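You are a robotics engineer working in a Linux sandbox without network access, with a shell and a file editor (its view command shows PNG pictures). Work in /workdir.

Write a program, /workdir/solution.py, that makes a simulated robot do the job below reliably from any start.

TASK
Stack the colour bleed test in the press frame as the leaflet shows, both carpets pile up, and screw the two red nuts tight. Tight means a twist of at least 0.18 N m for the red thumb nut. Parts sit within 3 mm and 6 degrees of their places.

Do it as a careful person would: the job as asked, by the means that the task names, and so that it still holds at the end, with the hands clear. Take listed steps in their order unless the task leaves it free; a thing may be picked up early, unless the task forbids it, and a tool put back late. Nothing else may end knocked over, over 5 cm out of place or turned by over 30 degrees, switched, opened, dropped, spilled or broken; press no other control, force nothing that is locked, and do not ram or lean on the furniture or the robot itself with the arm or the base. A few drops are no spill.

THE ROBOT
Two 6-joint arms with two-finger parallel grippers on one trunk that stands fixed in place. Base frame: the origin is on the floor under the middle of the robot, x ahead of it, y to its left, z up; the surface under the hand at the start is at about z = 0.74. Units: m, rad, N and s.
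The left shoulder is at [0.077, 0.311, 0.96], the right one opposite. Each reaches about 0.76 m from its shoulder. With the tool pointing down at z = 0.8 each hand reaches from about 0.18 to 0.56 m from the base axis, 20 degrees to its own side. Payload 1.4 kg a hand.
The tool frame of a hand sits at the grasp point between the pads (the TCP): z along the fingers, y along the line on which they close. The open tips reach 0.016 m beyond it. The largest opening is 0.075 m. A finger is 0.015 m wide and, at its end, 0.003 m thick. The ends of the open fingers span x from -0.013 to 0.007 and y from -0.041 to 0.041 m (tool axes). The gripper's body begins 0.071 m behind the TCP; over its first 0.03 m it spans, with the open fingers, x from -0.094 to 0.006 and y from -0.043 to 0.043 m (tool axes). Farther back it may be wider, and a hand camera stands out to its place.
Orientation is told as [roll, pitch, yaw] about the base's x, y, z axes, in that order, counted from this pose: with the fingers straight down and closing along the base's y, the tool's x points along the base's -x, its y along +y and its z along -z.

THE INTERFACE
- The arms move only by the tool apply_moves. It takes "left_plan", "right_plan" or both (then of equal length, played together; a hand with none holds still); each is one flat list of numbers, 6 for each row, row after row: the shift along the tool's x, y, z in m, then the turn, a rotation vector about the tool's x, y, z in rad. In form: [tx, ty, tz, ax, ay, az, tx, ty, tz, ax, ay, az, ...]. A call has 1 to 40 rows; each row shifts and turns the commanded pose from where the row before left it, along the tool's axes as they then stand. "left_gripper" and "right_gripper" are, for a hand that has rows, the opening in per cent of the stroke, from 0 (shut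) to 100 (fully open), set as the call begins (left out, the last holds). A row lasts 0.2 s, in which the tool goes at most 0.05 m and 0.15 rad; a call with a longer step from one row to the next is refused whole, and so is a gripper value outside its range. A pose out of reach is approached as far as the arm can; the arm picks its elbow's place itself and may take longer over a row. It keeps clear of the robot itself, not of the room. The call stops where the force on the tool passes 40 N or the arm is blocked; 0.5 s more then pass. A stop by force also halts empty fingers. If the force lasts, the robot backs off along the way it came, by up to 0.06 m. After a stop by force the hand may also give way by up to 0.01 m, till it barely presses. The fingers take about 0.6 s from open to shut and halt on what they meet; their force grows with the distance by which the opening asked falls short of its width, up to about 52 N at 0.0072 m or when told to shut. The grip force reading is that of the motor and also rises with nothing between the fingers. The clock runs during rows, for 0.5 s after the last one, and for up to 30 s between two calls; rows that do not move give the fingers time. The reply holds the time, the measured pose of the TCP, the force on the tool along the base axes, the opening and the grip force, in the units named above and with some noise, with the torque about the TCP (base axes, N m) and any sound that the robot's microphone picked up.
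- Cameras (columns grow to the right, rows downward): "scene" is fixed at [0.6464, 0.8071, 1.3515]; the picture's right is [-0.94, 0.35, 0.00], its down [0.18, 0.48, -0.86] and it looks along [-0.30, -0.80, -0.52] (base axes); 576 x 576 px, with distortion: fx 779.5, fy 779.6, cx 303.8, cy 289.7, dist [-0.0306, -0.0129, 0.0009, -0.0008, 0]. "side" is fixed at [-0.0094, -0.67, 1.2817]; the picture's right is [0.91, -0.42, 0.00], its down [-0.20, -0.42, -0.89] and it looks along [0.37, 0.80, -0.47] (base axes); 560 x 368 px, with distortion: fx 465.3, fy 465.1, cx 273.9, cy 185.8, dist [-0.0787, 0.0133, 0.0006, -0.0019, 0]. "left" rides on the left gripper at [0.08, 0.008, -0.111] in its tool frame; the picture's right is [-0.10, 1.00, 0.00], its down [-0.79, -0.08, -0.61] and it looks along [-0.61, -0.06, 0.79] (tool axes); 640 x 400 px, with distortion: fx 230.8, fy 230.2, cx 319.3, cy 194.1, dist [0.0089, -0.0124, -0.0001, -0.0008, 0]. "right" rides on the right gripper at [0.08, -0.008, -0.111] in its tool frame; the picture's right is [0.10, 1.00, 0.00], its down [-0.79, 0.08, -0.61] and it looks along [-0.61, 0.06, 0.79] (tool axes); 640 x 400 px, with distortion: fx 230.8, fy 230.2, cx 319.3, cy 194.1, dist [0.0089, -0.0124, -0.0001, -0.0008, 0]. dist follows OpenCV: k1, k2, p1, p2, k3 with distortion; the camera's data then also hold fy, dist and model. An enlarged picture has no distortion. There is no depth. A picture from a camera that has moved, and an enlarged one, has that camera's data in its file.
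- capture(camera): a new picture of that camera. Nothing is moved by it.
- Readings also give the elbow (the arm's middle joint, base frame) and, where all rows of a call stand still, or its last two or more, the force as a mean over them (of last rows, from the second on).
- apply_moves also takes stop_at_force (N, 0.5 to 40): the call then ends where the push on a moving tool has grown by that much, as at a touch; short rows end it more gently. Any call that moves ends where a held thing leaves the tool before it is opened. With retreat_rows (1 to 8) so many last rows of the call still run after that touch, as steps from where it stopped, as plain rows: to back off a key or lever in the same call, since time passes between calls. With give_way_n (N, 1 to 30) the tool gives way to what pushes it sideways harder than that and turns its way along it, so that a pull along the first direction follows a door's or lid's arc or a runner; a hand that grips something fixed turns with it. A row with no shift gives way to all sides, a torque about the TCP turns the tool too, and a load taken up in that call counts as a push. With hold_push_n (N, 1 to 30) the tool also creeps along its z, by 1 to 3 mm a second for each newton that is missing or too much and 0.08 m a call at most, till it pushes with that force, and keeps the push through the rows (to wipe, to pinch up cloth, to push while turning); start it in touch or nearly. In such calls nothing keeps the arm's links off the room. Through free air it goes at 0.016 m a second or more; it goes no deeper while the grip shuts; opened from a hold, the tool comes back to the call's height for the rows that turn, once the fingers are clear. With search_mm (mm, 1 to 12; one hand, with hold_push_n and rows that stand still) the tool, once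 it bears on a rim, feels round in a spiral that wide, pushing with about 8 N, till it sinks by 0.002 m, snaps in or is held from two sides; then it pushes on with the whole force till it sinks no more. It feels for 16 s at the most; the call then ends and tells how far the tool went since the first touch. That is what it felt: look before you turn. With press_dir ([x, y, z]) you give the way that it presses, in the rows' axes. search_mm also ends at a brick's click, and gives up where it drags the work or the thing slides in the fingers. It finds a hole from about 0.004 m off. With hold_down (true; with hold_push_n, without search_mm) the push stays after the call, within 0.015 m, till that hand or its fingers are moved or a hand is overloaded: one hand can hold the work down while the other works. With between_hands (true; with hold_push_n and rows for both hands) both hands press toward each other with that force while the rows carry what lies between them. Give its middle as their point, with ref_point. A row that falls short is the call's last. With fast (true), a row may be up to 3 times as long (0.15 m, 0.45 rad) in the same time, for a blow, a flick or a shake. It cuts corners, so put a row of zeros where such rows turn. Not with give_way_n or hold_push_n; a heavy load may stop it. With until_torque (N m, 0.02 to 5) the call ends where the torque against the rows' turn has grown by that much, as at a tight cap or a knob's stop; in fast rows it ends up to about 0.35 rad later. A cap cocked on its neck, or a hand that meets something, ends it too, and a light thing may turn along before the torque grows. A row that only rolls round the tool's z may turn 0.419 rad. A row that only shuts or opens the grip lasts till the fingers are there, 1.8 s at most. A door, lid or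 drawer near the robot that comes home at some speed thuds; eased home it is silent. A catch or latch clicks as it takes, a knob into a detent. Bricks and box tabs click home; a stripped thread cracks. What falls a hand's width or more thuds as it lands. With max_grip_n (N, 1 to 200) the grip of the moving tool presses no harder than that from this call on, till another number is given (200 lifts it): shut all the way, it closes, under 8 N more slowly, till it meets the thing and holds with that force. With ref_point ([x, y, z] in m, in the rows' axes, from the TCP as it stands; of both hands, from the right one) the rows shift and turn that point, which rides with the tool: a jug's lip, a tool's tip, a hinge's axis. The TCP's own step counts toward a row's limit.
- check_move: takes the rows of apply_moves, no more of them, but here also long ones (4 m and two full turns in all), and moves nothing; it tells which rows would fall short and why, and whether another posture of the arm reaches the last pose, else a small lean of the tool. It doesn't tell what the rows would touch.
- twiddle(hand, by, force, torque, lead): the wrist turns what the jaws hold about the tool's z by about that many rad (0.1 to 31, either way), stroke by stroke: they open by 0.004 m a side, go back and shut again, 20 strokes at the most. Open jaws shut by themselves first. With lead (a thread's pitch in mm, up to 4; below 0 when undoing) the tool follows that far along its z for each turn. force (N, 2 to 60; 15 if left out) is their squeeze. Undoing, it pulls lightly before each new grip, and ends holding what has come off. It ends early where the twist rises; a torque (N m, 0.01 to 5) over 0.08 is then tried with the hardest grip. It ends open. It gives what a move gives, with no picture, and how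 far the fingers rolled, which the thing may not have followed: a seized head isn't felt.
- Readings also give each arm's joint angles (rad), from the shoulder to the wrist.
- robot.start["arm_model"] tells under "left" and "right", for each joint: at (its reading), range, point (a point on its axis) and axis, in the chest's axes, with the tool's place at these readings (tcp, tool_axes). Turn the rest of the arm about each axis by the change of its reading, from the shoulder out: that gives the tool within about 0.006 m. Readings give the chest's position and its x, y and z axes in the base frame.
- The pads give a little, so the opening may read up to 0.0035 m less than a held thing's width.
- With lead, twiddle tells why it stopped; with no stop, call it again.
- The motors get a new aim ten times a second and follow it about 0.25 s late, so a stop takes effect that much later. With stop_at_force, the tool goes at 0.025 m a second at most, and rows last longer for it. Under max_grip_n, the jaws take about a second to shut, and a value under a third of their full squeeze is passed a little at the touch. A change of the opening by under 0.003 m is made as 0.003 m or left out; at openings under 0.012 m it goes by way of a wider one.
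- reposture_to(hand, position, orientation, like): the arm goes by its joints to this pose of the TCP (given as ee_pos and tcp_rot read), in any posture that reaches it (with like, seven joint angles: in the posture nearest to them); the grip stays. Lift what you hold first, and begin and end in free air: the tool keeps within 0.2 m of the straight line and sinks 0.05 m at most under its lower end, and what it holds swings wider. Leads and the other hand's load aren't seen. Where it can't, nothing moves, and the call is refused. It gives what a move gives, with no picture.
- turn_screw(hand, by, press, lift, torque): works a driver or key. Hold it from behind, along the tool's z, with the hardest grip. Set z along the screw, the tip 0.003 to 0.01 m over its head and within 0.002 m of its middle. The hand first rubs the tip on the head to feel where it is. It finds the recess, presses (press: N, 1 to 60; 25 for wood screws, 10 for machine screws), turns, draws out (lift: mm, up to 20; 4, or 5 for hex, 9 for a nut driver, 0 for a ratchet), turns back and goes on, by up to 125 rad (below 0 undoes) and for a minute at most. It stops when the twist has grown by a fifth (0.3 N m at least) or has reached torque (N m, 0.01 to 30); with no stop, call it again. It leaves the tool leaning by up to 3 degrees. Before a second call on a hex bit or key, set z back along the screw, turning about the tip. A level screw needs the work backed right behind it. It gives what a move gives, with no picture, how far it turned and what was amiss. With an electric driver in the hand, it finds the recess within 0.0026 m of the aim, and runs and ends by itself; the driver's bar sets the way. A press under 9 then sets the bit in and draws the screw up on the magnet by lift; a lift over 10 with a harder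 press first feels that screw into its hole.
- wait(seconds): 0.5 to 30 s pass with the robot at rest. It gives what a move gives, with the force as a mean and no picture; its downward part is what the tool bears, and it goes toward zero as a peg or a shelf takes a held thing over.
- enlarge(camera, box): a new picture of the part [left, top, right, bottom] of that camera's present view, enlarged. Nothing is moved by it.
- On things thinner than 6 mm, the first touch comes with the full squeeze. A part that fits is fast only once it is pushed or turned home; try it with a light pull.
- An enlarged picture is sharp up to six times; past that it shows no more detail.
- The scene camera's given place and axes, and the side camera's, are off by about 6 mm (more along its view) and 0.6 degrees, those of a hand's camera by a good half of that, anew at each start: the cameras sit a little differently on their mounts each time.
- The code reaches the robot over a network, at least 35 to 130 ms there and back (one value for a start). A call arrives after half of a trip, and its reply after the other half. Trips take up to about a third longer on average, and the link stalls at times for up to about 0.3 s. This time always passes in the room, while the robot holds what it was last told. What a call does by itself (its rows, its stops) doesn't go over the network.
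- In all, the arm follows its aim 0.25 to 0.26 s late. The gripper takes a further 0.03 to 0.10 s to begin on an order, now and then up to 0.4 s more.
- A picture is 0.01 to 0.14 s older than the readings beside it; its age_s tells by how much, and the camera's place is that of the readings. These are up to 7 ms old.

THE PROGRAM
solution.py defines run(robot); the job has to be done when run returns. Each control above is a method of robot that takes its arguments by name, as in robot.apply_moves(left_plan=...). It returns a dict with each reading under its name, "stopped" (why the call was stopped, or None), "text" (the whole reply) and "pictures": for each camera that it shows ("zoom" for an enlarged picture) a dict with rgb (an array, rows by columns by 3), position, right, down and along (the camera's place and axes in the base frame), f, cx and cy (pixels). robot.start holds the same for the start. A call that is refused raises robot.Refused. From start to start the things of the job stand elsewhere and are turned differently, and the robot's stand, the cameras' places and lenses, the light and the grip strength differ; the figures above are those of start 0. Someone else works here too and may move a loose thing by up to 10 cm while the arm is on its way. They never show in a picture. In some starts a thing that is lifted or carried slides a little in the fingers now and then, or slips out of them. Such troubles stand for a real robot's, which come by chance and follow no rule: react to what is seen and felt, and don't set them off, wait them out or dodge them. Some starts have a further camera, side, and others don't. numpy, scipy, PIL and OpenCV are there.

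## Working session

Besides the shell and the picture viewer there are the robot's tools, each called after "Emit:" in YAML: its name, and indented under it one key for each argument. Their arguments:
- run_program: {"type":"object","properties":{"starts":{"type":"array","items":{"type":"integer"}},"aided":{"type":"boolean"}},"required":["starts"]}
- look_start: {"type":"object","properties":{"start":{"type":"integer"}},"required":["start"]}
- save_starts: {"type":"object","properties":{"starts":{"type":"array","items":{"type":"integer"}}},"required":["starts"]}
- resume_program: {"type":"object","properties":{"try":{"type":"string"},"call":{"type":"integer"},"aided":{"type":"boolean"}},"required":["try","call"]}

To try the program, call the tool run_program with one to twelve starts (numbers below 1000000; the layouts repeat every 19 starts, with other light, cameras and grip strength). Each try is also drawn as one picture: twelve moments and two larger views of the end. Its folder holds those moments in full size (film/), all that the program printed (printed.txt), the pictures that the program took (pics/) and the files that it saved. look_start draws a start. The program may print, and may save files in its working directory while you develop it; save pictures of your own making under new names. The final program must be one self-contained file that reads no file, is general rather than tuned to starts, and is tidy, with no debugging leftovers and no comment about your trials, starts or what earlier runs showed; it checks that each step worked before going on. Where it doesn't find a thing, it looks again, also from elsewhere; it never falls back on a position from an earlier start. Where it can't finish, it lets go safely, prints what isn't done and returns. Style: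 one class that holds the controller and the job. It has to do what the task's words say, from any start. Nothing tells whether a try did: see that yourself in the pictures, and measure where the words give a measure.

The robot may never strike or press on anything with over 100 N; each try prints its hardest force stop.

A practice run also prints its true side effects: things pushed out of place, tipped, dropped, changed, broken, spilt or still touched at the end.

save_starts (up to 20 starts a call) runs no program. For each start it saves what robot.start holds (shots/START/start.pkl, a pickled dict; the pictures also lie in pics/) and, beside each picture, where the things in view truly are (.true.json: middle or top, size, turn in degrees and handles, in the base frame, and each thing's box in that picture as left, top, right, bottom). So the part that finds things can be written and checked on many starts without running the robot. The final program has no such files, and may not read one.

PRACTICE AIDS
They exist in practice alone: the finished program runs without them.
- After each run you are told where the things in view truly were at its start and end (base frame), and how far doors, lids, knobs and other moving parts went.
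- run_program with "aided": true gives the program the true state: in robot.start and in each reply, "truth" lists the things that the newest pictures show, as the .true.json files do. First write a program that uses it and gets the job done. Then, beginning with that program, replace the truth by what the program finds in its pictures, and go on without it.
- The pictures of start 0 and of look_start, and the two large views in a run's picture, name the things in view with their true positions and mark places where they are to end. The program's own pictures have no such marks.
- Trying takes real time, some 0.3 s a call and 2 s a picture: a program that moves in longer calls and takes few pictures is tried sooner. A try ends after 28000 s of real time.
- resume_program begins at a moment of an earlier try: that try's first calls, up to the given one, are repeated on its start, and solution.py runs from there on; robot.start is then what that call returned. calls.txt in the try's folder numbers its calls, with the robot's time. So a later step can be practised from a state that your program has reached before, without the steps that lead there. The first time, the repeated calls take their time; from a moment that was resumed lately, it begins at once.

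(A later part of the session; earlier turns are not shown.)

```bash
cd /workdir && cat job_a.py job_b.py
```

```text
# --------------------------------------------------------------------------------------------- job

TABLE = 0.74
REST_TOP = 0.012
WRIST_RADIUS = 0.07
JOINT_STIFFNESS = np.array([80.0, 80, 80, 40, 20, 20])
RUN_UP = np.array([0.018, 0.028, 0.028, 0.018, 0.018, 0.018])
ARM_ERRORS = np.r_[[0] * 12, [0, 0.001, 0, 0.015, 0.025, 0], [0.002, 0.001, 0, 0, 0.001, 0], [0] * 9, [0, -0.008, 0]]
ARM_DOUBT = np.r_[[0.03, 0.02, 0.025, 0.04, 0.03, 0.05], [0.007] * 6, [0, 0.002, 0.004, 0.015, 0.015, 0.005],
                  [0.001] * 6, [0.001] * 3, [0.006] * 3, [0.002] * 3, [0.007, 0.007, 0]]
FRAME_DOUBT = np.array([0.05, 0.05, 0.002, 0, 0, 0.2])
FRAME_VIEWS = [(0, 0, 0, 0.17), (40, 15, 0, 0.16), (20, 25, 0.7, 0.18), (-10, 10, -0.8, 0.18), (-45, -10, 0, 0.14),
               (-45, 35, 0, 0.16), (-90, 5, 0.6, 0.17), (-90, 30, 0, 0.17), (-90, 15, 0, 0.13)]
TABLE_VIEWS = [(0.42, 0.20, 0.96, 0, 10), (0.37, 0.02, 0.95, -70, 15), (0.33, 0.24, 0.95, -90, 5), (0.30, 0.18, 0.94, 0, -8)]


def kind(name, shape, colour, latitude, top, probes, **more):
    return SimpleNamespace(name=name, shape=shape, colour=np.array([colour, latitude]), top=top, probes=probes,
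                           hover=points_of(shape)[:, 2].max() + 0.03, **more)


PAD = dict(probes=oblong_probes(0.022, 0.05), width=0.044, grip_foot=0.001, grip_force=14, mass=0.0, symmetry=2,
           grip_yaws=np.radians([90, 270]), grip_shifts=np.arange(-3, 4) * 0.008, feet=(REST_TOP, 0))
ROUND = dict(grip_yaws=np.arange(24) * np.pi / 12, grip_shifts=np.zeros(1), feet=(0,))
FRAME = kind('press frame', frame_shape(), (-0.3, -0.06, 0.16), (1.1, 0.07, 0.055), 0.014, oblong_probes(0.042, 0.09))
LEAFLET = kind('leaflet', [solid([(x, y, z) for x, z in ((0, 0), (0.193, 0.265), (0.193, 0)) for y in (-0.6, 0.6)], PLAIN,
                                 spacing=0.05)], (0.25, -0.06, 0.12), (0.4, 0.07, 0.05), 0.0,
               (np.array([(x, y) for x in (0.003, 0.009) for y in np.linspace(-0.18, 0.18, 13)]),
                np.array([[(-0.005, y) for y in np.linspace(-0.18, 0.18, 13)]]), np.radians(np.arange(-24, 25, 1.5))))
RED_CARPET = kind('red carpet', carpet_shape(RED), (-0.8, 0.55, 0.16), (0.45, 0.2, 0.09), 0.01, **PAD)
BLUE_CARPET = kind('blue carpet', carpet_shape(BLUE), (-0.7, -0.17, 0.53), (0.5, 0.12, 0.16), 0.01, **PAD)
FELT_PAD = kind('white felt', felt_shape(), (0.3, -0.06, 0.125), (0.3, 0.07, 0.045), 0.006, **PAD)
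AMBER_PLATE = kind('amber plate', plate_shape(), (-0.12, 0.17, -0.85), (0.45, 0.15, 0.3), 0.006, **PAD)
BAR = kind('pressure bar', bar_shape(), (0.15, -0.07, 0.17), (0.45, 0.07, 0.06), BAR_THICKNESS, oblong_probes(0.022, 0.088),
           width=0.01, grip_foot=BAR_THICKNESS + 0.003, grip_force=40, mass=0.17, symmetry=2, **ROUND)
LOAD = kind('press load', load_shape(), (-0.95, -0.06, 0.16), (0.4, 0.09, 0.1), 0.04, ring_probes(0.018, 0.034),
            width=0.05, grip_foot=0.012, grip_force=200, mass=0.65, symmetry=24, **ROUND)
NUT = kind('thumb nut', nut_shape(), (-0.4, 0.78, 0.04), (0.45, 0.28, 0.1), 0.02, ring_probes(0.009, 0.021),
           width=0.028, grip_foot=0.004, grip_force=20, mass=0.0, symmetry=24, **ROUND)
# The leaflet's order: each part, its seat's y and z in the frame, and the height of the guides, studs or peg that take it.
STACK = [(RED_CARPET, 0, PLATE_TOP, GUIDE_TOP), (FELT_PAD, 0, 0.025, GUIDE_TOP), (AMBER_PLATE, 0, 0.031, GUIDE_TOP),
         (BLUE_CARPET, 0, 0.037, GUIDE_TOP), (FELT_PAD, 0, 0.0465, GUIDE_TOP), (BAR, 0, BAR_TOP - BAR_THICKNESS, STUD_TOP),
         (LOAD, 0, BAR_TOP, BAR_TOP + 0.018), (NUT, STUD_Y, THREAD_TOP, STUD_TOP), (NUT, -STUD_Y, THREAD_TOP, STUD_TOP)]
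FREE_TURNS = 6.7
TIGHT = 0.35
ATTEMPTS = 8
RAILS = [block((-0.04, 0.04), (end * 0.03, end * 0.04), (0, REST_TOP), PLAIN, spacing=0.01) for end in (1, -1)]
NEXT_STATION = [block((-0.01, 0.2), (0.385, 0.6), (0, 0.11), PLAIN, spacing=0.01)]
LINK, ELBOW = ([slab(half, half, (-half, half), HAND, spacing=half)] for half in (0.05, 0.07))
TRUNK = [block((-0.1, 0.145), (-0.41, 0.41), (0.793, 0.858), HAND, spacing=0.01)] + [
    block((0.02, 0.12), (side * 0.25, side * 0.35), (0.858, 1.0), HAND, spacing=0.02) for side in (1, -1)]


class Trouble(Exception):
    """A step did not work out."""


class BleedTestJob:
    def __init__(self, robot):
        self.robot, self.reading = robot, robot.start
        self.hands = [self.new_hand('left', 1), self.new_hand('right', -1)]
        self.frame, self.frame_guess, self.frame_lost = None, None, False
        self.things = [SimpleNamespace(kind=part, shape=part.shape, target=pose((0, y, z)), entry=rim - z, pose=None,
                                       lost=True, seat=None, turns=0.0) for part, y, z, rim in STACK]
        self.table = ([block((0, 1), (-1, 1), (TABLE - 0.2, TABLE), PLAIN, spacing=1)], np.eye(4))
        self.trunk = [([part], np.eye(4)) for part in TRUNK]
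        self.fixtures, self.rails = [], []

    def new_hand(self, name, side):
        start = self.robot.start
        hand = SimpleNamespace(
            name=name, side=side, arm=arm_chain(start['arm_model'][name], start['chest position'], side),
            errors=ARM_ERRORS, sightings=[], ways=np.zeros(6), payload=0.0, held=None, grip=None, opening=OPENING,
            parked=False)
        hand.command = hand.goal = self.read_pose(hand)
        hand.joints = joints_for(hand.arm, hand.command)
        hand.mount = hand.stated_mount = inverse(hand.command) @ camera_pose(start['pictures'][name])
        return hand

    def other(self, hand):
        return self.hands[hand is self.hands[0]]

    # ----------------------------------------------------------------------------- the arms' true poses

    def read_pose(self, hand):
        axes = Rotation.from_euler('xyz', self.reading[hand.name + '_tcp_rot']).as_matrix() @ POINTING_DOWN
        return pose(self.reading[hand.name + '_ee_pos'], axes)

    def note_pose(self, hand, read):
        """Takes over a pose read from the motors, and tells how far the tool has moved."""
        before, hand.joints = hand.joints, joints_for(hand.arm, read)
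        hand.ways = np.clip(hand.ways + (hand.joints - before) / 0.002, -1, 1)
        return np.linalg.norm(read[:3, 3] - forward(hand.arm, before)[0][:3, 3])

    def tool(self, hand, joints=None):
        """Where the tool truly is at these joint readings, or at the present ones."""
        return corrected(hand.arm, hand.errors, hand.joints if joints is None else joints, hand.ways, hand.payload)

    def aim(self, hand, tool):
        """The joint readings that put the tool truly at this pose."""
        joints = wanted = backward(hand.arm, tool)
        for _ in range(4):
            joints = joints + wanted - backward(hand.arm, self.tool(hand, joints))
        return joints

    def calibrate(self):
        """Fits both arms' errors and the frame's pose to all sightings of the frame."""
        doubt, count = np.r_[FRAME_DOUBT, ARM_DOUBT, ARM_DOUBT], len(ARM_DOUBT)
        expected = np.r_[np.zeros(6), ARM_ERRORS, ARM_ERRORS]

        def misfits(errors):
            frames = pose(self.frame_guess[:3, 3] + errors[:, :3], rotation(errors[:, 3:6]) @ self.frame_guess[:3, :3])
            parts = []
            for i, hand in enumerate(self.hands):
                if hand.sightings:
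                    joints, ways, seen, whitening = map(np.array, zip(*hand.sightings))
                    own = errors[:, None, 6 + i * count:6 + (i + 1) * count]
                    found = corrected(hand.arm, own, joints, ways, 0.0) @ hand.mount @ seen
                    parts.append((whitening @ offset(found, frames[:, None])[..., None])[..., 0])
            return np.concatenate(parts, 1)

        scaled = np.r_[offset(self.frame, self.frame_guess), self.hands[0].errors, self.hands[1].errors]
        scaled = (scaled - expected) / np.maximum(doubt, 1e-9)
        for round_ in range(4):
            values = misfits(expected + (scaled + 1e-3 * np.eye(len(doubt) + 1, len(doubt), -1)) * doubt)
            trust = 1 / np.sqrt(1 + (round_ > 1) * (values[0] ** 2).sum(1, keepdims=True) / 25)
            slopes = ((values[1:] - values[0]) * trust).reshape(len(doubt), -1) / 1e-3
            scaled -= np.linalg.solve(slopes @ slopes.T + np.eye(len(doubt)), slopes @ (values[0] * trust).ravel() + scaled)
        frame_step, self.hands[0].errors, self.hands[1].errors = np.split(expected + scaled * doubt, [6, 6 + count])
        self.frame = nudged(self.frame_guess, frame_step)

    # ------------------------------------------------------------------------------------------ moving

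    def note(self, hand, reading):
        self.reading, hand.opening = reading, reading[hand.name + '_gripper_width']
        return self.note_pose(hand, self.read_pose(hand))

    def send(self, hand, commands, opening=None, **options):
        """Leads the commanded pose through these poses. Tells whether the call ran to its end."""
        rows = options[hand.name + '_plan'] = []
        reached = hand.command
        for command in commands:
            step = offset(inverse(reached) @ command, np.eye(4)).round(4)
            reached = reached @ pose(step[:3], rotation(step[3:]))
            rows += step.tolist()
        if opening is not None:
            options[hand.name + '_gripper'] = float(np.clip(100 * opening / OPENING, 0, 100))
        try:
            self.note(hand, self.robot.apply_moves(**options))
        except self.robot.Refused as refusal:
            raise Trouble(f'a move was refused: {refusal}') from refusal
        finished = not self.reading['stopped'] and 'out of reach' not in self.reading['text']
        hand.command = reached if finished else self.read_pose(hand)
        hand.parked = False
        if 'left the tool' in (self.reading['stopped'] or ''):
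            self.note(hand, self.robot.wait(seconds=1.5))
        self.check_held(hand)
        return finished

    def check_held(self, hand):
        if hand.held and hand.opening < 0.7 * hand.held.kind.width:
            raise Trouble(f'the {self.forget_held(hand).kind.name} slipped out of the fingers')

    def forget_held(self, hand):
        thing = hand.held
        thing.pose, thing.shape, hand.held, hand.payload = self.place_of(thing), thing.kind.shape, None, 0.0
        return thing

    def squeeze(self, hand, opening, **options):
        self.send(hand, hand.command[None], opening, **options)

    def lead(self, hand, knots, speed, **options):
        """Leads the commanded pose through a list of joint angles."""
        knots = np.vstack([joints_for(hand.arm, hand.command), knots])
        commands = forward(hand.arm, paced(hand.arm, knots, speed))[0]
        return all(self.send(hand, rows, **options) for rows in np.array_split(commands, 1 + len(commands) // 40))

    def follow(self, hand, path, speed=0.03, **options):
        """Moves through a list of joint readings, allowing for the sag under the payload."""
        path = np.atleast_2d(path)
        sag = (gravity_torques(hand.arm, path, hand.payload) - gravity_torques(hand.arm, path, 0.0)) / JOINT_STIFFNESS
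        hand.goal = self.tool(hand, path[-1])
        return self.lead(hand, path - sag, speed, **options)

    def command_for(self, hand, tool):
        """The joint angles to command for a near pose, if the arm goes on lagging as it does now."""
        return joints_for(hand.arm, hand.command) + self.aim(hand, tool) - hand.joints

    def descend(self, hand, goal, gain=0.7, speed=0.01):
        """Moves straight to a near goal, making up for a share of the lag behind the last goal.

        It never turns back upward, for the joints' friction would swallow the next steps down.
        """
        change = offset(goal, hand.goal) + gain * offset(hand.goal, self.tool(hand))
        change[2] = min(change[2], 0)
        hand.goal = goal
        self.lead(hand, self.command_for(hand, nudged(self.tool(hand), change)), speed)

    def wiggle(self, hand, radius, sink):
        """Circles about the commanded pose with a slight twist while sinking, so that what the hand holds can slip home."""
        angles = np.arange(1, 25) * np.pi / 6
        swell = radius * np.minimum(1, 2 * np.sin(angles / 4))
        circle = np.c_[np.cos(angles), np.sin(angles), np.zeros((24, 3)), 3 * np.sin(1.5 * angles)] * swell[:, None]
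        circle[:, 2] = -sink * angles / angles[-1]
        self.send(hand, np.array([nudged(hand.command, point) for point in circle]))

    # ------------------------------------------------------------------------------------------ seeing

    def snap(self, hand, points=None):
        """A picture from the hand's camera at rest, enlarged on some points if they are given."""
        for _ in range(4):
            if self.note(hand, self.robot.wait(seconds=0.5)) < 0.0008:
                break
        self.check_held(hand)
        if points is None:
            picture = self.robot.capture(camera=hand.name)['pictures'][hand.name]
        else:
            lens = self.robot.start['pictures'][hand.name]
            local = carry(inverse(self.tool(hand) @ hand.mount), points)
            spots = local[:, :2] / np.maximum(local[:, 2:], 0.02) * lens['f'] + [lens['cx'], lens['cy']]
            size = np.array(lens['rgb'].shape[1::-1])
            low, high = np.clip(spots.min(0) - 8, 0, size), np.clip(spots.max(0) + 8, 0, size)
            half = size * np.clip(max(((high - low) / size).max(), 0.048 / local[:, 2].mean()), 0.18, 1) / 2
            middle = np.clip((low + high) / 2, half, size - half)
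            box = np.r_[middle - half, middle + half].round().astype(int).tolist()
            picture = self.robot.enlarge(camera=hand.name, box=box)['pictures']['zoom']
        self.note_pose(hand, camera_pose(picture) @ inverse(hand.stated_mount))
        return prepared(picture, self.tool(hand) @ hand.mount, self.blinds())

    def close_up(self, hand, shape, place, margin):
        return self.snap(hand, carry(place, box_around(points_of(shape), margin)))

    def overview(self, hand):
        """A whole picture, ready to be searched for things."""
        view = self.snap(hand)
        tints, seen = top_view(view, TABLE)
        bare = seen & (abs(GRID[..., 0] - 0.39) < 0.11) & (abs(GRID[..., 1]) < 0.33)
        view.table = np.median(tints[bare if bare.sum() > 500 else seen], 0)
        return view

    def place_of(self, thing):
        for hand in self.hands:
            if hand.held is thing:
                return self.tool(hand) @ hand.grip
        if thing.seat is not None:
            return self.frame @ thing.seat
        return None if thing.lost else thing.pose

    def parts(self, without=None):
        """Shapes and poses of the frame and of all parts whose places are known."""
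        listed = [(FRAME, FRAME.shape, self.frame)] + [(t, t.shape, self.place_of(t)) for t in self.things]
        return [(shape, place) for item, shape, place in listed if item is not without and place is not None]

    def blinds(self):
        """The parts of the robot that can hide things from a camera."""
        return self.trunk + [(hand_shape(hand.opening, 0.0015), self.tool(hand)) for hand in self.hands if not hand.parked]

    def sight_fingers(self, hand):
        """Where the fingers lie from where the camera's mount puts them, in tool axes."""
        shape = finger_shape(hand.opening, DARK, spacing=0.0015, above=-0.04)
        view = self.snap(hand, carry(self.tool(hand), box_around(np.vstack([part.edges[:, :3] for part in shape]), 0.004)))
        view.blinds = []
        found = fit([view], shape, self.tool(hand), [], spread([0.003] * 3, [0.003] * 3))
        return (inverse(self.tool(hand)) @ found.pose)[:3, 3]

    # ------------------------------------------------------------------------------------- first looks

    def station(self, hand, place, yaw, tilt, sight=(0, 0, 0)):
        """Goes where a line of sight from the tool meets a place, leaning over further if the reach needs it."""
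        for more in range(0, 31, 5):
            turned = hand_pose(place, np.radians(yaw) * hand.side, np.radians(tilt + more))
            away = turned[:3, :3] @ [sight[0], sight[1] * hand.side, 1]
            joints = self.aim(hand, pose(away * sight[2] / away[2]) @ turned)
            if within_reach(hand.arm, joints) and self.room(hand, joints[None], hand_shape(OPENING), self.obstacles()) > 0.015:
                with suppress(Trouble):
                    self.travel(hand, self.tool(hand, joints), opening=OPENING)
                    return True
        return False

    def tour(self, hand):
        """Yields views of the table from several places."""
        for x, y, z, yaw, tilt in TABLE_VIEWS:
            if self.station(hand, (x, y * hand.side, z), yaw, tilt):
                yield self.overview(hand)

    def find_frame(self, hand):
        for view in self.tour(hand):
            best = best_of(fit([view], FRAME.shape, place, [], spread([0.012] * 3, [0.04, 0.04, 0.08]))
                           for _, place in candidates([view], FRAME, TABLE))
            if best.score > 0.7:
                flipped = self.frame is not None and abs(offset(best.pose, self.frame)[5]) > np.pi / 2
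                return best.pose @ turn(2, np.pi * flipped)
        raise Trouble(f'the {hand.name} camera did not find the press frame')

    def learn_arm(self, hand):
        """Looks at the frame from several sides, to calibrate the arm and its camera."""
        fingers, expected = [], self.find_frame(hand)
        if self.frame is None:
            self.frame = self.frame_guess = levelled(expected, TABLE)
        for yaw, tilt, aside, height in FRAME_VIEWS:
            if not self.station(hand, [*expected[:2, 3], TABLE], yaw, tilt, (0.3, aside, height)):
                continue
            wide = 1 / (1 + len(hand.sightings)) ** 0.6
            view = self.close_up(hand, FRAME.shape, expected, 0.02 * wide)
            found = fit([view], FRAME.shape, expected, [], spread([0.012 * wide] * 3, [0.04 * wide] * 3))
            if found.score > 0.7:
                covariance = np.linalg.inv(found.information + np.eye(6)) + np.diag([0.0003 ** 2] * 3 + [0.002 ** 2] * 3)
                hand.sightings.append((hand.joints, hand.ways, inverse(view.camera) @ found.pose,
                                       np.linalg.inv(np.linalg.cholesky(covariance))))
                self.calibrate()
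                expected = self.frame
            if len(fingers) < 3:
                fingers.append(self.sight_fingers(hand))
        if len(hand.sightings) < 4:
            raise Trouble(f'the {hand.name} camera could not make out the press frame')
        hand.mount = pose(-np.median(fingers, 0)) @ hand.mount
        self.calibrate()
        hand.arm.limits[3, 1] -= max(0.0, hand.errors[3] + 0.06)  # the wrist meets its stop by its true angle

    def survey(self):
        """Calibrates the arms, and notes where the parts, their rests and the leaflet stand."""
        views = []
        for hand in self.hands:
            self.learn_arm(hand)
            views += self.tour(hand)
            self.fixtures = [(LEAFLET.shape, place) for _, place in candidates(views, LEAFLET, TABLE, 1)]
            self.fixtures.append((NEXT_STATION, pose(self.frame[:3, 3])))
        self.frame_guess = self.frame
        for thing in self.things:
            for place in self.likely_places(thing, views, thing.kind.feet[:1])[:1]:
                thing.pose, thing.lost = place, False
                if thing.kind.feet[0] == REST_TOP:
                    self.rails.append((RAILS, raised(place, -REST_TOP)))
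        left, right = self.things[-2:]
        if not right.lost and left.pose[1, 3] < right.pose[1, 3]:
            left.pose, right.pose = right.pose, left.pose

    def likely_places(self, thing, views, feet):
        """Places that look like the thing and are taken neither by another part nor by a fixture."""
        found = sorted((item for foot in feet for item in candidates(views, thing.kind, TABLE + foot)), key=lambda item: -item[0])
        taken = self.parts(thing) + self.fixtures
        columns = (np.array([[*place[:2, 3], TABLE + height] for height in (0.003, REST_TOP + 0.003)]) for _, place in found)
        return [place for (_, place), column in zip(found, columns)
                if all(distance(shape, carry(inverse(other), column)) > 0.005 for shape, other in taken)]

    # ---------------------------------------------------------------------------------------- planning

    def obstacles(self, without=None):
        return self.parts(without) + self.fixtures + self.rails + [self.table]

    def arm_of(self, hand):
        """A hand with its wrist and forearm, as obstacles for the other hand."""
        elbow, wrist, swivel = forward(hand.arm, hand.joints)[1][2:5]
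        return [(hand_shape(hand.opening), self.tool(hand)), (ELBOW, pose(elbow))] + [
            (LINK, pose(place)) for place in ((elbow + wrist) / 2, wrist, swivel)]

    def room(self, hand, joints, shape, scene):
        """The least gap from a hand's shape and its wrist to a scene and to the trunk, for each of some postures."""
        read, points, _ = forward(hand.arm, joints)
        wrist = [distance(other, carry(inverse(place), points[:, 2:])) - WRIST_RADIUS for other, place in scene]
        trunk = clearance(shape, read, self.trunk, 0.07) - 0.016
        return np.min([clearance(shape, self.tool(hand, joints), scene), trunk, *wrist], 0)

    def strain(self, hand, tools, opening, thing, rise):
        """How awkward each tool pose, and rising from it, is for reach and for room; infinite where it cannot be done."""
        flat = tools.reshape(-1, 4, 4)
        joints = self.aim(hand, np.stack([flat, raised(flat, rise)]))
        able = within_reach(hand.arm, joints, 0.03).all(0)
        slack = np.minimum(joints - hand.arm.limits[:, 0], hand.arm.limits[:, 1] - joints).min(-1)
        slack = np.minimum(slack, joints[..., 2] - 0.42).min(0)
        gaps = np.zeros(len(flat))
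        if able.any():
            gaps[able] = self.room(hand, joints[0, able], hand_shape(opening, cut=0.011), self.obstacles(thing))
            gaps[able] = np.minimum(gaps[able], self.room(hand, joints[1, able], hand_shape(opening), []))
        cost = 0.06 / np.clip(slack, 0.01, 0.4) + 0.006 / np.clip(gaps, 0.001, 0.015)
        return np.where(able & (gaps > 0.002), cost, np.inf).reshape(tools.shape[:-2])

    def grasps(self, thing, source, rolls):
        """Tool poses about a thing, by yaw along the first axis, and how unusual each is.

        From a rest the finger tips reach below the thing, so that it cannot slide out of them.
        """
        part = thing.kind
        on_rest = clearance(thing.shape, raised(source, -0.004)[None], self.rails) < 0
        yaws, tilts, shifts, rolls = np.meshgrid(part.grip_yaws, np.radians(np.arange(-40, 46, 5)), part.grip_shifts,
                                                 np.radians(rolls if on_rest else [0]), indexing='ij')
        feet = (-0.0025 if on_rest else part.grip_foot) + np.maximum(0.006 * np.sin(tilts), -0.004 * np.sin(tilts))
        tips = pose(np.stack([shifts, 0 * shifts, feet], -1)) @ turn(0, rolls) @ hand_pose((0, 0, 0), 0.0, tilts)
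        return turn(2, yaws) @ tips @ pose((-0.001, 0, -TIP)), (tilts - 0.3) ** 2 + (shifts / 0.03) ** 2 + (rolls / 0.2) ** 2

    def plan(self, thing, source, target, entry, rolls=(0,)):
        """The easiest hand and grasp that take a thing from one pose to another, or None.

        A symmetric thing may arrive in several ways; `spin` tells which.
        """
        part, plans = thing.kind, []
        grasps, habit = self.grasps(thing, source, rolls)
        for hand in self.hands:
            taking = habit + self.strain(hand, source @ grasps, min(part.width + 0.02, OPENING), thing, part.hover)
            if np.isinf(taking).all():
                continue
            leaving = self.strain(hand, raised(target @ grasps, 0.003), part.width + 0.014, thing, entry + 0.022)
            for k in range(part.symmetry):
                spin = turn(2, 2 * np.pi * k / part.symmetry)
                cost = taking + np.roll(leaving, -k * len(grasps) // part.symmetry, 0) + 0.15 * abs(offset(target @ spin, source)[5])
                best = np.unravel_index(cost.argmin(), cost.shape)
                plans.append(SimpleNamespace(cost=cost[best], hand=hand, grasp=grasps[best], spin=spin))
        return min((plan for plan in plans if np.isfinite(plan.cost)), key=lambda plan: plan.cost, default=None)

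    def free_spots(self, thing, near):
        """Poses on the table with room round them, the nearest to some pose first."""
        x, y, yaw = np.meshgrid(np.arange(-0.15, 0.12, 0.02), np.arange(-0.23, 0.3, 0.02), np.arange(8) * np.pi / 4)
        spots = pose(np.c_[x.ravel(), y.ravel(), np.zeros(x.size)] + [*self.frame[:2, 3], TABLE]) @ turn(2, yaw.ravel())
        spots = spots[clearance(thing.shape, spots, self.parts(thing) + self.fixtures + self.rails) > 0.025]
        return spots[np.argsort(np.linalg.norm(offset(spots, near) * [1, 1, 0, 0, 0, 0.05], axis=1))]

    def route(self, hand, goal):
        """Joint readings that lead to a pose by two waypoints, with the hand and what it holds kept clear.

        Plain arches are tried first, the lowest first; then the waypoints are moved about at random.
        """
        ends, random = np.array([self.tool(hand), goal]), np.random.default_rng(0)
        scene = self.obstacles(hand.held) + self.arm_of(self.other(hand))
        limits = np.maximum(hand.arm.limits + [0.02, -0.02], [[-9], [-9], [0.45], [-9], [-9], [-9]])
        best = SimpleNamespace(lack=np.inf)
        for trial in range(70):
            if trial < 8:
                shifts = np.outer(np.maximum(0, ends[:, 2, 3].min() + 0.025 * trial - ends[:, 2, 3]), UP)
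            else:
                shifts = random.normal(best.shifts, 0.02) if trial % 2 else random.normal(0.07 * UP, 0.04, (2, 3))
            knots = np.clip(self.aim(hand, np.array([ends[0], *pose(shifts) @ ends, goal])), *limits.T)
            joints = np.vstack([knots[:1], paced(hand.arm, knots, 0.015)])
            tools, gaps = self.tool(hand, joints), self.room(hand, joints, hand_shape(hand.opening), scene)
            if hand.held:
                gaps = np.minimum(gaps, clearance(hand.held.shape, tools @ hand.grip, scene + self.trunk))
            away = np.linalg.norm(tools[:, None, :2, 3] - ends[:, :2, 3], axis=2)
            wanted = np.minimum(0.02 if hand.held else 0.03, (gaps[[0, -1]] - 0.004 + 0.2 * away).min(1))
            lacks = np.maximum(0, wanted - gaps) / (np.maximum(gaps, 0) + 0.005)
            if lacks.sum() < best.lack:
                best = SimpleNamespace(lack=lacks.sum(), worst=lacks.max(), shifts=shifts, knots=knots)
            if best.lack < 0.002 * trial ** 1.5 + 0.01:
                break
        if best.worst > 2:
            raise Trouble(f'the {hand.name} hand has no clear way')
        return best.knots[1:]

    def move(self, hand, goal, **options):
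        self.follow(hand, self.route(hand, goal), **options)
        if np.linalg.norm(offset(self.tool(hand), goal)[:3]) > 0.025:
            raise Trouble(f'the {hand.name} hand was stopped on its way')

    def park(self, hand):
        if not hand.parked:
            self.move(hand, hand_pose((0.24, 0.40 * hand.side, 0.98), 0.3 * hand.side))
            hand.parked = True

    def travel(self, hand, goal, **options):
        """Goes to a pose in free air, with the other hand out of the way."""
        self.park(self.other(hand))
        self.move(hand, goal, **options)

    def post_witness(self, hand, thing, place):
        """Brings the other hand's camera to where it best shows how far a thing is from this hand's camera."""
        witness, scene = self.other(hand), self.obstacles() + self.arm_of(hand)
        bearing, span, aside, tilt = (a.ravel() for a in np.meshgrid(
            np.radians(np.arange(60, 181, 20)) * witness.side, (0.23, 0.28, 0.33, 0.38), (-0.7, 0, 0.7), np.radians([0, 20, 40])))
        eyes = np.c_[place[:2, 3] + span[:, None] * np.c_[np.cos(bearing), np.sin(bearing)], place[2, 3] + 0.09 + 0.3 * span]
        tools = hand_pose(eyes, bearing + np.pi + aside, tilt) @ pose(-witness.mount[:3, 3])
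        joints = self.aim(witness, tools)
        able = within_reach(witness.arm, joints) & (self.room(witness, joints, hand_shape(OPENING), scene) > 0.04)
        sight, merits = (place - self.tool(hand) @ hand.mount)[:3, 3], []
        view = prepared(self.robot.start['pictures'][witness.name], None, None)
        for tool in tools[able]:
            view.camera, view.blinds = tool @ witness.mount, self.blinds() + [(hand_shape(OPENING, 0.01), tool)]
            _, slopes, weights = outlines([view], thing.shape, place, self.parts(thing))
            merits.append(weights @ (slopes[:, :3] @ sight) ** 2 * outlines([view], FRAME.shape, self.frame, [])[2].sum())
        for best in np.argsort(merits)[:-4:-1]:
            with suppress(Trouble):
                return self.move(witness, tools[able][best], opening=OPENING)
        self.park(witness)
```

```bash
cd /workdir && cat job_c.py job_d.py
```

```text
    # --------------------------------------------------------------------------------------- measuring

    def locate(self, hand, thing, shift, turned):
        """Looks for a lying thing near its noted place, and notes its pose."""
        view = self.close_up(hand, thing.shape, thing.pose, 2 * shift)
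        doubts = (spread([wide * shift, wide * shift, 0.002], [0.001, 0.001, turned]) for wide in (1, 3))
        found = best_of((fit([view], thing.shape, thing.pose, self.parts(thing), doubt) for doubt in doubts), 0.75)
        if found.score < 0.5:
            raise Trouble(f'the {thing.kind.name} is not where it was')
        thing.pose = found.pose

    def sight_frame(self, hand):
        """A close view of the frame and of what is held over it, and the frame's fit to that view."""
        shown = [(FRAME.shape, self.frame)] + [(h.held.shape, self.place_of(h.held)) for h in self.hands if h.held]
        view = self.snap(hand, np.vstack([carry(place, box_around(points_of(shape), 0.004)) for shape, place in shown]))
        doubts = (spread([shift] * 3, [3 * shift] * 3) for shift in (0.002, 0.005))
        return view, best_of((fit([view], FRAME.shape, self.frame_guess, self.parts(FRAME), doubt) for doubt in doubts), 0.78)

    def frame_views(self, hand):
        """Views from a hand and from its witness, tied together by the frame so that the arms' errors drop out."""
        view, found = self.sight_frame(hand)
        self.frame_lost = found.score < 0.55
        if self.frame_lost:
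            raise Trouble('the press frame is not seen in its place')
        self.frame, views = found.pose, [view]
        if not self.other(hand).parked:
            view, found = self.sight_frame(self.other(hand))
            view.camera = self.frame @ inverse(found.pose) @ view.camera
            views += [view] * int(found.score > 0.55)
        return views

    def watch(self, hand):
        """Measures the frame, and how the held thing sits in the fingers: as before, unless it has clearly slid or swung."""
        views, thing = self.frame_views(hand), hand.held
        axes = turn(2, heading(self.tool(hand)))[:3, :3]
        kept, slid = (fit(views, thing.shape, self.place_of(thing), self.parts(thing), spread(shifts, turns, axes))
                      for shifts, turns in (([0.0007] * 3, [0.003, 0.003, 0.008]), ([0.003, 0.001, 0.004], [0.02, 0.08, 0.04])))
        found = slid if slid.score > kept.score + 0.04 else kept
        if found.score < 0.55:
            raise Trouble(f'the {thing.kind.name} is not seen in the fingers')
        hand.grip = inverse(self.tool(hand)) @ found.pose

    def misfit(self, thing, place):
        """How far a thing at some pose is from its seat: aside and by its lean, both at the ends, and upward."""
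        error, length = inverse(self.frame @ thing.target) @ place, points_of(thing.shape)[:, 1].max()
        ends = np.outer([1, -1], [0, length, 0])
        return SimpleNamespace(aside=np.linalg.norm((carry(error, ends) - ends)[:, :2], axis=1).max(),
                               lean=lean(error) * length, height=error[2, 3])

    def crooked(self, thing):
        """The poses of a thing that has one end on its seat and the other caught on the guides or on a stud."""
        length = 2 * points_of(thing.shape)[:, 1].max()
        return [self.frame @ raised(thing.target, thing.entry / 2) @ turn(0, way * np.arcsin(thing.entry / length))
                for way in (1, -1) if thing.kind.symmetry == 2]

    def inspect(self, hand, thing):
        """Measures where a thing lies in the frame, and notes it as seated if it is."""
        views, seat = self.frame_views(hand), self.frame @ thing.target
        for guesses in ([seat], [seat, raised(seat, thing.entry)] + self.crooked(thing)):
            found = best_of(fit(views, thing.shape, guess, self.parts(thing), spread([0.0015] * 3, [0.02] * 3)) for guess in guesses)
            misfit = self.misfit(thing, found.pose)
            if found.score > 0.55 and misfit.aside < 0.0035 and -0.004 < misfit.height < 0.0035 - misfit.lean:
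                thing.seat = thing.target
                return
        thing.pose = found.pose if found.score > 0.55 else thing.pose
        raise Trouble(f'the {thing.kind.name} does not lie right')

    # ---------------------------------------------------------------------------------------- handling

    def pick(self, thing, plan):
        hand, part = plan.hand, thing.kind
        self.travel(hand, raised(thing.pose @ plan.grasp, part.hover), opening=part.width + 0.02)
        self.locate(hand, thing, 0.005, 0.06)
        self.descend(hand, raised(thing.pose @ plan.grasp, part.hover - 0.02))
        self.locate(hand, thing, 0.002, 0.02)
        goal = thing.pose @ plan.grasp
        for height in (0.01, 0.004, 0):
            self.descend(hand, raised(goal, height))
        self.squeeze(hand, 0, max_grip_n=part.grip_force)
        if not -0.008 < hand.opening - part.width < 0.003:
            raise Trouble(f'the fingers did not close on the {part.name}')
        if part is FELT_PAD:
            thing.shape = felt_shape(hand.opening + 0.0003)
        thing.pose = thing.pose @ inverse(plan.spin)
        hand.held, hand.payload, hand.grip = thing, part.mass, inverse(self.tool(hand)) @ thing.pose
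        hand.grip[1, 3] = 0
        self.follow(hand, self.aim(hand, raised(goal, 0.03)), 0.01)

    def overhang(self, hand):
        """How far the finger tips reach below the held thing."""
        return max(0.0, -carry(inverse(hand.grip), finger_tips(hand.opening))[:, 2].min())

    def over(self, hand, height):
        """The tool's pose that has the held thing some height over its seat in the frame."""
        return self.frame @ raised(hand.held.target, height) @ inverse(hand.grip)

    def held_misfit(self, hand):
        return self.misfit(hand.held, self.place_of(hand.held))

    def gets_below(self, hand, height, radii, sink=0.0):
        """Whether the held thing is below some height over its seat, or gets there by wiggles of these sizes."""
        for radius in radii:
            if self.held_misfit(hand).height > height:
                self.wiggle(hand, radius, sink)
        return self.held_misfit(hand).height <= height

    def line_up(self, hand):
        """Feeds the held thing by sight into the guides, or onto the studs or the peg, and lifts it again if it catches.

        Before each look the joints take a run-up the way they turn going down, so that friction and backlash stay the same.
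        """
        thing = hand.held
        self.watch(hand)
        command = self.command_for(hand, self.over(hand, thing.entry + 0.008))
        lift = self.aim(hand, self.over(hand, thing.entry + 0.014)) - self.aim(hand, self.over(hand, thing.entry + 0.002))
        for attempt in range(ATTEMPTS):
            self.lead(hand, [command + lift, command + lift + np.sign(lift) * RUN_UP, command], 0.005)
            self.watch(hand)
            misfit, hand.goal = self.held_misfit(hand), self.tool(hand)
            command += (0.7 if attempt else 1) * (self.command_for(hand, self.over(hand, thing.entry + 0.003)) - command)
            if misfit.aside < 0.0009 + 0.0002 * attempt:
                depth = max(thing.entry - 0.006, self.overhang(hand) - 0.0015)
                self.descend(hand, raised(hand.goal, depth - misfit.height), 0, 0.003)
                if self.gets_below(hand, depth + 0.0035, [0.003]):
                    return
        raise Trouble(f'the {thing.kind.name} does not go into its place')

    def lower(self, hand):
        """Glides down with the held thing, wiggling where it jams, and checks that it has gone into its place."""
        thing, low = hand.held, self.overhang(hand)
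        first = max(self.held_misfit(hand).height, low)
        for height in np.linspace(first, low - 0.0015, 2 + int((first - low) / 0.007))[1:]:
            self.descend(hand, self.over(hand, height), 0.4, 0.004)
            if not self.gets_below(hand, max(height, low) + 0.004, [0.002, 0.003, 0.004], 0.003):
                raise Trouble(f'the {thing.kind.name} does not go down into its place')
        self.watch(hand)
        misfit = self.held_misfit(hand)
        if misfit.aside > 0.004 or misfit.height + misfit.lean > max(self.overhang(hand) + 0.005, thing.entry / 2):
            raise Trouble(f'the {thing.kind.name} has caught on its way down')

    def lift_clear(self, hand, opening=None):
        """Takes the push off, opens the fingers if told to, and draws them straight up."""
        self.follow(hand, hand.joints, 0.005)
        if opening:
            self.squeeze(hand, opening)
        self.follow(hand, self.aim(hand, raised(self.tool(hand), 0.05)), 0.012)

    def insert(self, hand):
        thing = hand.held
        self.travel(hand, self.over(hand, thing.entry + 0.025), speed=0.02)
        self.post_witness(hand, thing, self.frame @ raised(thing.target, thing.entry))
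        try:
            self.line_up(hand)
            self.lower(hand)
        except Trouble:
            if hand.held:
                raise
        if hand.held:
            self.forget_held(hand)
        self.lift_clear(hand, thing.kind.width + 0.014)
        self.inspect(hand, thing)

    def set_down(self, hand, spot):
        """Lays the held thing down outside the frame."""
        low = self.overhang(hand)
        self.travel(hand, raised(spot, low + 0.025) @ inverse(hand.grip), speed=0.02)
        for height in (0.012, 0.004, 0, -0.002):
            self.descend(hand, raised(spot, low + height) @ inverse(hand.grip))
        thing = self.forget_held(hand)
        thing.pose = levelled(thing.pose, spot[2, 3])
        self.lift_clear(hand, thing.kind.width + 0.014)

    def put_aside(self, hand):
        """Lays the held thing on a free spot nearby, or else back where it came from."""
        thing = hand.held
        spots = self.free_spots(thing, self.place_of(thing))[:600]
        tools = raised(spots, self.overhang(hand) + 0.003) @ inverse(hand.grip)
        cost = self.strain(hand, tools, thing.kind.width + 0.014, thing, 0.04) + np.arange(len(spots)) / 300
        self.set_down(hand, spots[cost.argmin()] if np.isfinite(cost).any() else thing.pose)

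    # --------------------------------------------------------------------------------------- searching

    def look_around(self, hand, place):
        """Yields views of a place's surroundings from high above it."""
        bearing = np.degrees(np.arctan2(*(place - hand.arm.points[0])[1::-1])) * hand.side
        for yaw, tilt in ((0, -10), (75, 10), (-75, 10)):
            if self.station(hand, [*place[:2], TABLE], bearing + yaw, tilt, (0.16, 0, 0.19)):
                yield self.overview(hand)

    def views_from(self, place):
        """Yields views, first round a place and then all over the table."""
        hands = sorted(self.hands, key=lambda hand: -hand.side * place[1])
        yield from self.look_around(hands[0], place)
        for hand in hands:
            yield from self.tour(hand)

    def fallen(self, thing):
        """Where a thing comes to rest if it falls straight down from its noted pose."""
        places = raised(levelled(thing.pose, TABLE), np.arange(max(thing.pose[2, 3] - TABLE, 0) + 0.003, -0.001, -0.001))
        touching = clearance(thing.shape, places, self.obstacles(thing)) < 0.0005
        return places[touching.argmax() if touching.any() else -1]

    def search(self, thing):
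        """Finds a thing that is not where it should be: near where it was last, in the frame, or anywhere on the table."""
        last, views = [] if thing.pose is None else [self.fallen(thing), thing.pose], []
        for view in self.views_from((last + [self.frame])[0][:3, 3]):
            views.append(view)
            flat = self.likely_places(thing, views, thing.kind.feet)
            best = SimpleNamespace(score=0.6)
            for tip, places in ((0.001, flat), (0.08, flat + last + self.crooked(thing))) * (len(views) > 1):
                doubt = spread([0.004, 0.004, 0.001 + tip / 30], [tip, tip, 0.05])
                fits = (fit(views[-2:], thing.shape, place, self.parts(thing), doubt) for place in places)
                found = best_of(found for found in fits if found.count > 50 and shows(views, thing.kind, found.pose))
                if found.score > best.score + tip:
                    best, thing.pose, thing.lost = found, found.pose, False
            if not thing.lost:
                return
        raise Trouble(f'the {thing.kind.name} is nowhere to be seen')

    # -------------------------------------------------------------------------------------------- nuts

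    def stud_foot(self, nut):
        return pose(carry(self.frame, np.array([[0, nut.target[1, 3], BAR_TOP]]))[0])

    def plan_strokes(self, nut):
        """The hand, and its poses about the stud's foot on the bar, that give the longest clockwise stroke."""
        yaws, tilts = np.meshgrid(np.radians(np.arange(180, -180, -5)), np.radians(np.arange(-10, 46, 5)))
        grasps = hand_pose((0, 0, 0), yaws, tilts) @ pose((0.005, 0, 0.012 - TIP))
        grasps = raised(grasps, 0.005 - carry(grasps, finger_tips(NUT.width))[..., 2].min(-1))
        tools, plans = (self.stud_foot(nut) @ grasps).reshape(-1, 4, 4), []
        scene = [item for item in self.parts() if item[0] is LOAD.shape] + self.fixtures
        for hand in self.hands:
            joints = self.aim(hand, np.stack([tools, raised(tools, 0.03)]))
            gaps = np.min([self.room(hand, joints[0], hand_shape(NUT.width + wider), scene) for wider in (0, 0.016)], 0)
            able = (within_reach(hand.arm, joints, 0.08).all(0) & (gaps > 0.006)).reshape(yaws.shape)
            for row, allowed, room in zip(grasps, able, gaps.reshape(yaws.shape)):
                for first in np.flatnonzero(allowed):
                    span = (first + np.arange(np.argmin(np.r_[np.roll(allowed, -first)[:37], False]))) % len(row)
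                    plans.append(SimpleNamespace(hand=hand, grasps=row[span], merit=len(span) * min(room[span].min(), 0.012) ** 0.3))
        best = max(plans, key=lambda plan: plan.merit, default=None)
        if best is None or len(best.grasps) < 8:
            raise Trouble('no hand can turn the thumb nut')
        return best

    def screw(self, nut, turns):
        """Turns a nut stroke by stroke, till it has made so many turns in all or is tight. Tells whether it is tight."""
        plan = self.plan_strokes(nut)
        hand, wide = plan.hand, NUT.width + 0.016
        self.travel(hand, raised(self.stud_foot(nut) @ plan.grasps[0], 0.04), opening=wide)
        self.frame_views(hand)
        tools, bias = self.stud_foot(nut) @ plan.grasps, np.zeros(3)
        pace = offset(tools[0], tools[1])[5] / (2 * np.pi)
        for height in (0.025, 0.012, 0.004, 0):
            self.descend(hand, raised(tools[0], height))
        while True:
            self.squeeze(hand, 0, max_grip_n=40)
            if abs(hand.opening - NUT.width) > 0.005:
                raise Trouble('the fingers did not close on the thumb nut')
            path = self.aim(hand, pose(bias) @ tools)[:2 + int(max(turns - nut.turns, 0) / pace)]
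            self.follow(hand, path[1:], until_torque=TIGHT)
            tight = 'torque' in (self.reading['stopped'] or '')
            reached = abs(path[:, 5] - hand.joints[5]).argmin()
            nut.turns += reached * pace
            if tight or nut.turns >= turns or reached == 0:
                self.lift_clear(hand, wide)
                return tight and self.is_down(hand, nut)
            self.squeeze(hand, wide)
            self.follow(hand, path[reached::-1])
            bias += 0.6 * offset(tools[0], self.tool(hand))[:3]

    def is_down(self, hand, nut):
        """Whether the picture shows a nut down on the bar."""
        views = self.frame_views(hand)
        guess = self.frame @ raised(nut.target, (BAR_TOP - THREAD_TOP) / 2)
        found = fit(views, nut.shape, guess, self.parts(nut), spread([0.0004, 0.0004, 0.004], [0.001] * 3))
        return found.score > 0.5 and found.pose[2, 3] < guess[2, 3]

    def tighten(self):
        """Runs both nuts down evenly, so that the bar stays level, and tightens them in turn till neither gives."""
        nuts, firm = self.things[-2:], 0
        for visit in range(2 * ATTEMPTS):
            nut = nuts[visit % 2]
            before = nut.turns
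            try:
                tight = self.screw(nut, FREE_TURNS + 0.3 * visit if visit < 2 else max(nut.turns, FREE_TURNS) + 1)
                firm = (firm if nut.turns - before < 0.15 else 0) + 1 if tight else 0
            except Trouble as trouble:
                firm = 0
                self.regroup(trouble)
            if firm == 2:
                return
        raise Trouble('the thumb nuts are not both tight')

    # ----------------------------------------------------------------------------------------- the job

    def relay(self, thing):
        """Moves a thing that no hand can take straight to its seat to a spot on the table from where one can."""
        target = self.frame @ thing.target
        for spot in self.free_spots(thing, thing.pose)[:1500:25]:
            plan = self.plan(thing, spot, target, thing.entry) and self.plan(thing, thing.pose, spot, 0.0, (0, 7, -7, 13, -13))
            if plan:
                self.pick(thing, plan)
                return self.set_down(plan.hand, spot)

    def fetch(self, thing):
        """Takes a thing in a hand that can seat it."""
        if thing.lost:
            self.search(thing)
        for _ in range(2):
            plan = self.plan(thing, thing.pose, self.frame @ thing.target, thing.entry)
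            if plan:
                self.pick(thing, plan)
                return plan.hand
            self.relay(thing)
        raise Trouble(f'no hand can bring the {thing.kind.name} to its place')

    def holder(self, thing):
        return next((hand for hand in self.hands if hand.held is thing), None)

    def regroup(self, trouble):
        """After a mishap, draws low hands straight up, and looks for the frame if that was missed."""
        print(f'Mishap: {trouble}.')
        for hand in self.hands:
            self.note(hand, self.robot.wait(seconds=0.5))
            if self.tool(hand)[2, 3] < TABLE + 0.13:
                with suppress(Trouble):
                    self.lift_clear(hand, None if hand.held else hand.opening + 0.014)
        if self.frame_lost:
            found = self.find_frame(next(hand for hand in self.hands if not hand.held))
            self.frame = self.frame_guess = levelled(found, TABLE)
            self.frame_lost = False

    def install(self, thing):
        """Brings a part to its seat. After a mishap it is tried again, with a fresh grasp every second time."""
        misses = 0
        for _ in range(ATTEMPTS):
            try:
                if misses > 1:
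                    self.put_aside(self.holder(thing))
                    misses = 0
                return self.insert(self.holder(thing) or self.fetch(thing))
            except Trouble as trouble:
                self.regroup(trouble)
                thing.lost = not self.holder(thing)
                misses = 0 if thing.lost else misses + 1
        raise Trouble(f'the {thing.kind.name} is not in its place')

    def withdraw(self):
        """Lays down what is still held and takes both hands away."""
        for hand in 2 * self.hands:
            try:
                if hand.held:
                    self.put_aside(hand)
                self.park(hand)
            except Trouble as trouble:
                self.frame_lost = False
                self.regroup(trouble)

    def run(self):
        try:
            self.survey()
            for thing in self.things:
                self.install(thing)
            self.tighten()
            print('The test is stacked and both thumb nuts are tight.')
        except Trouble as trouble:
            missing = [thing.kind.name for thing in self.things if thing.seat is None]
            print(f'Not done: {trouble}. Left to do: {", ".join(missing + ["tightening the nuts"])}.')
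        self.withdraw()
```

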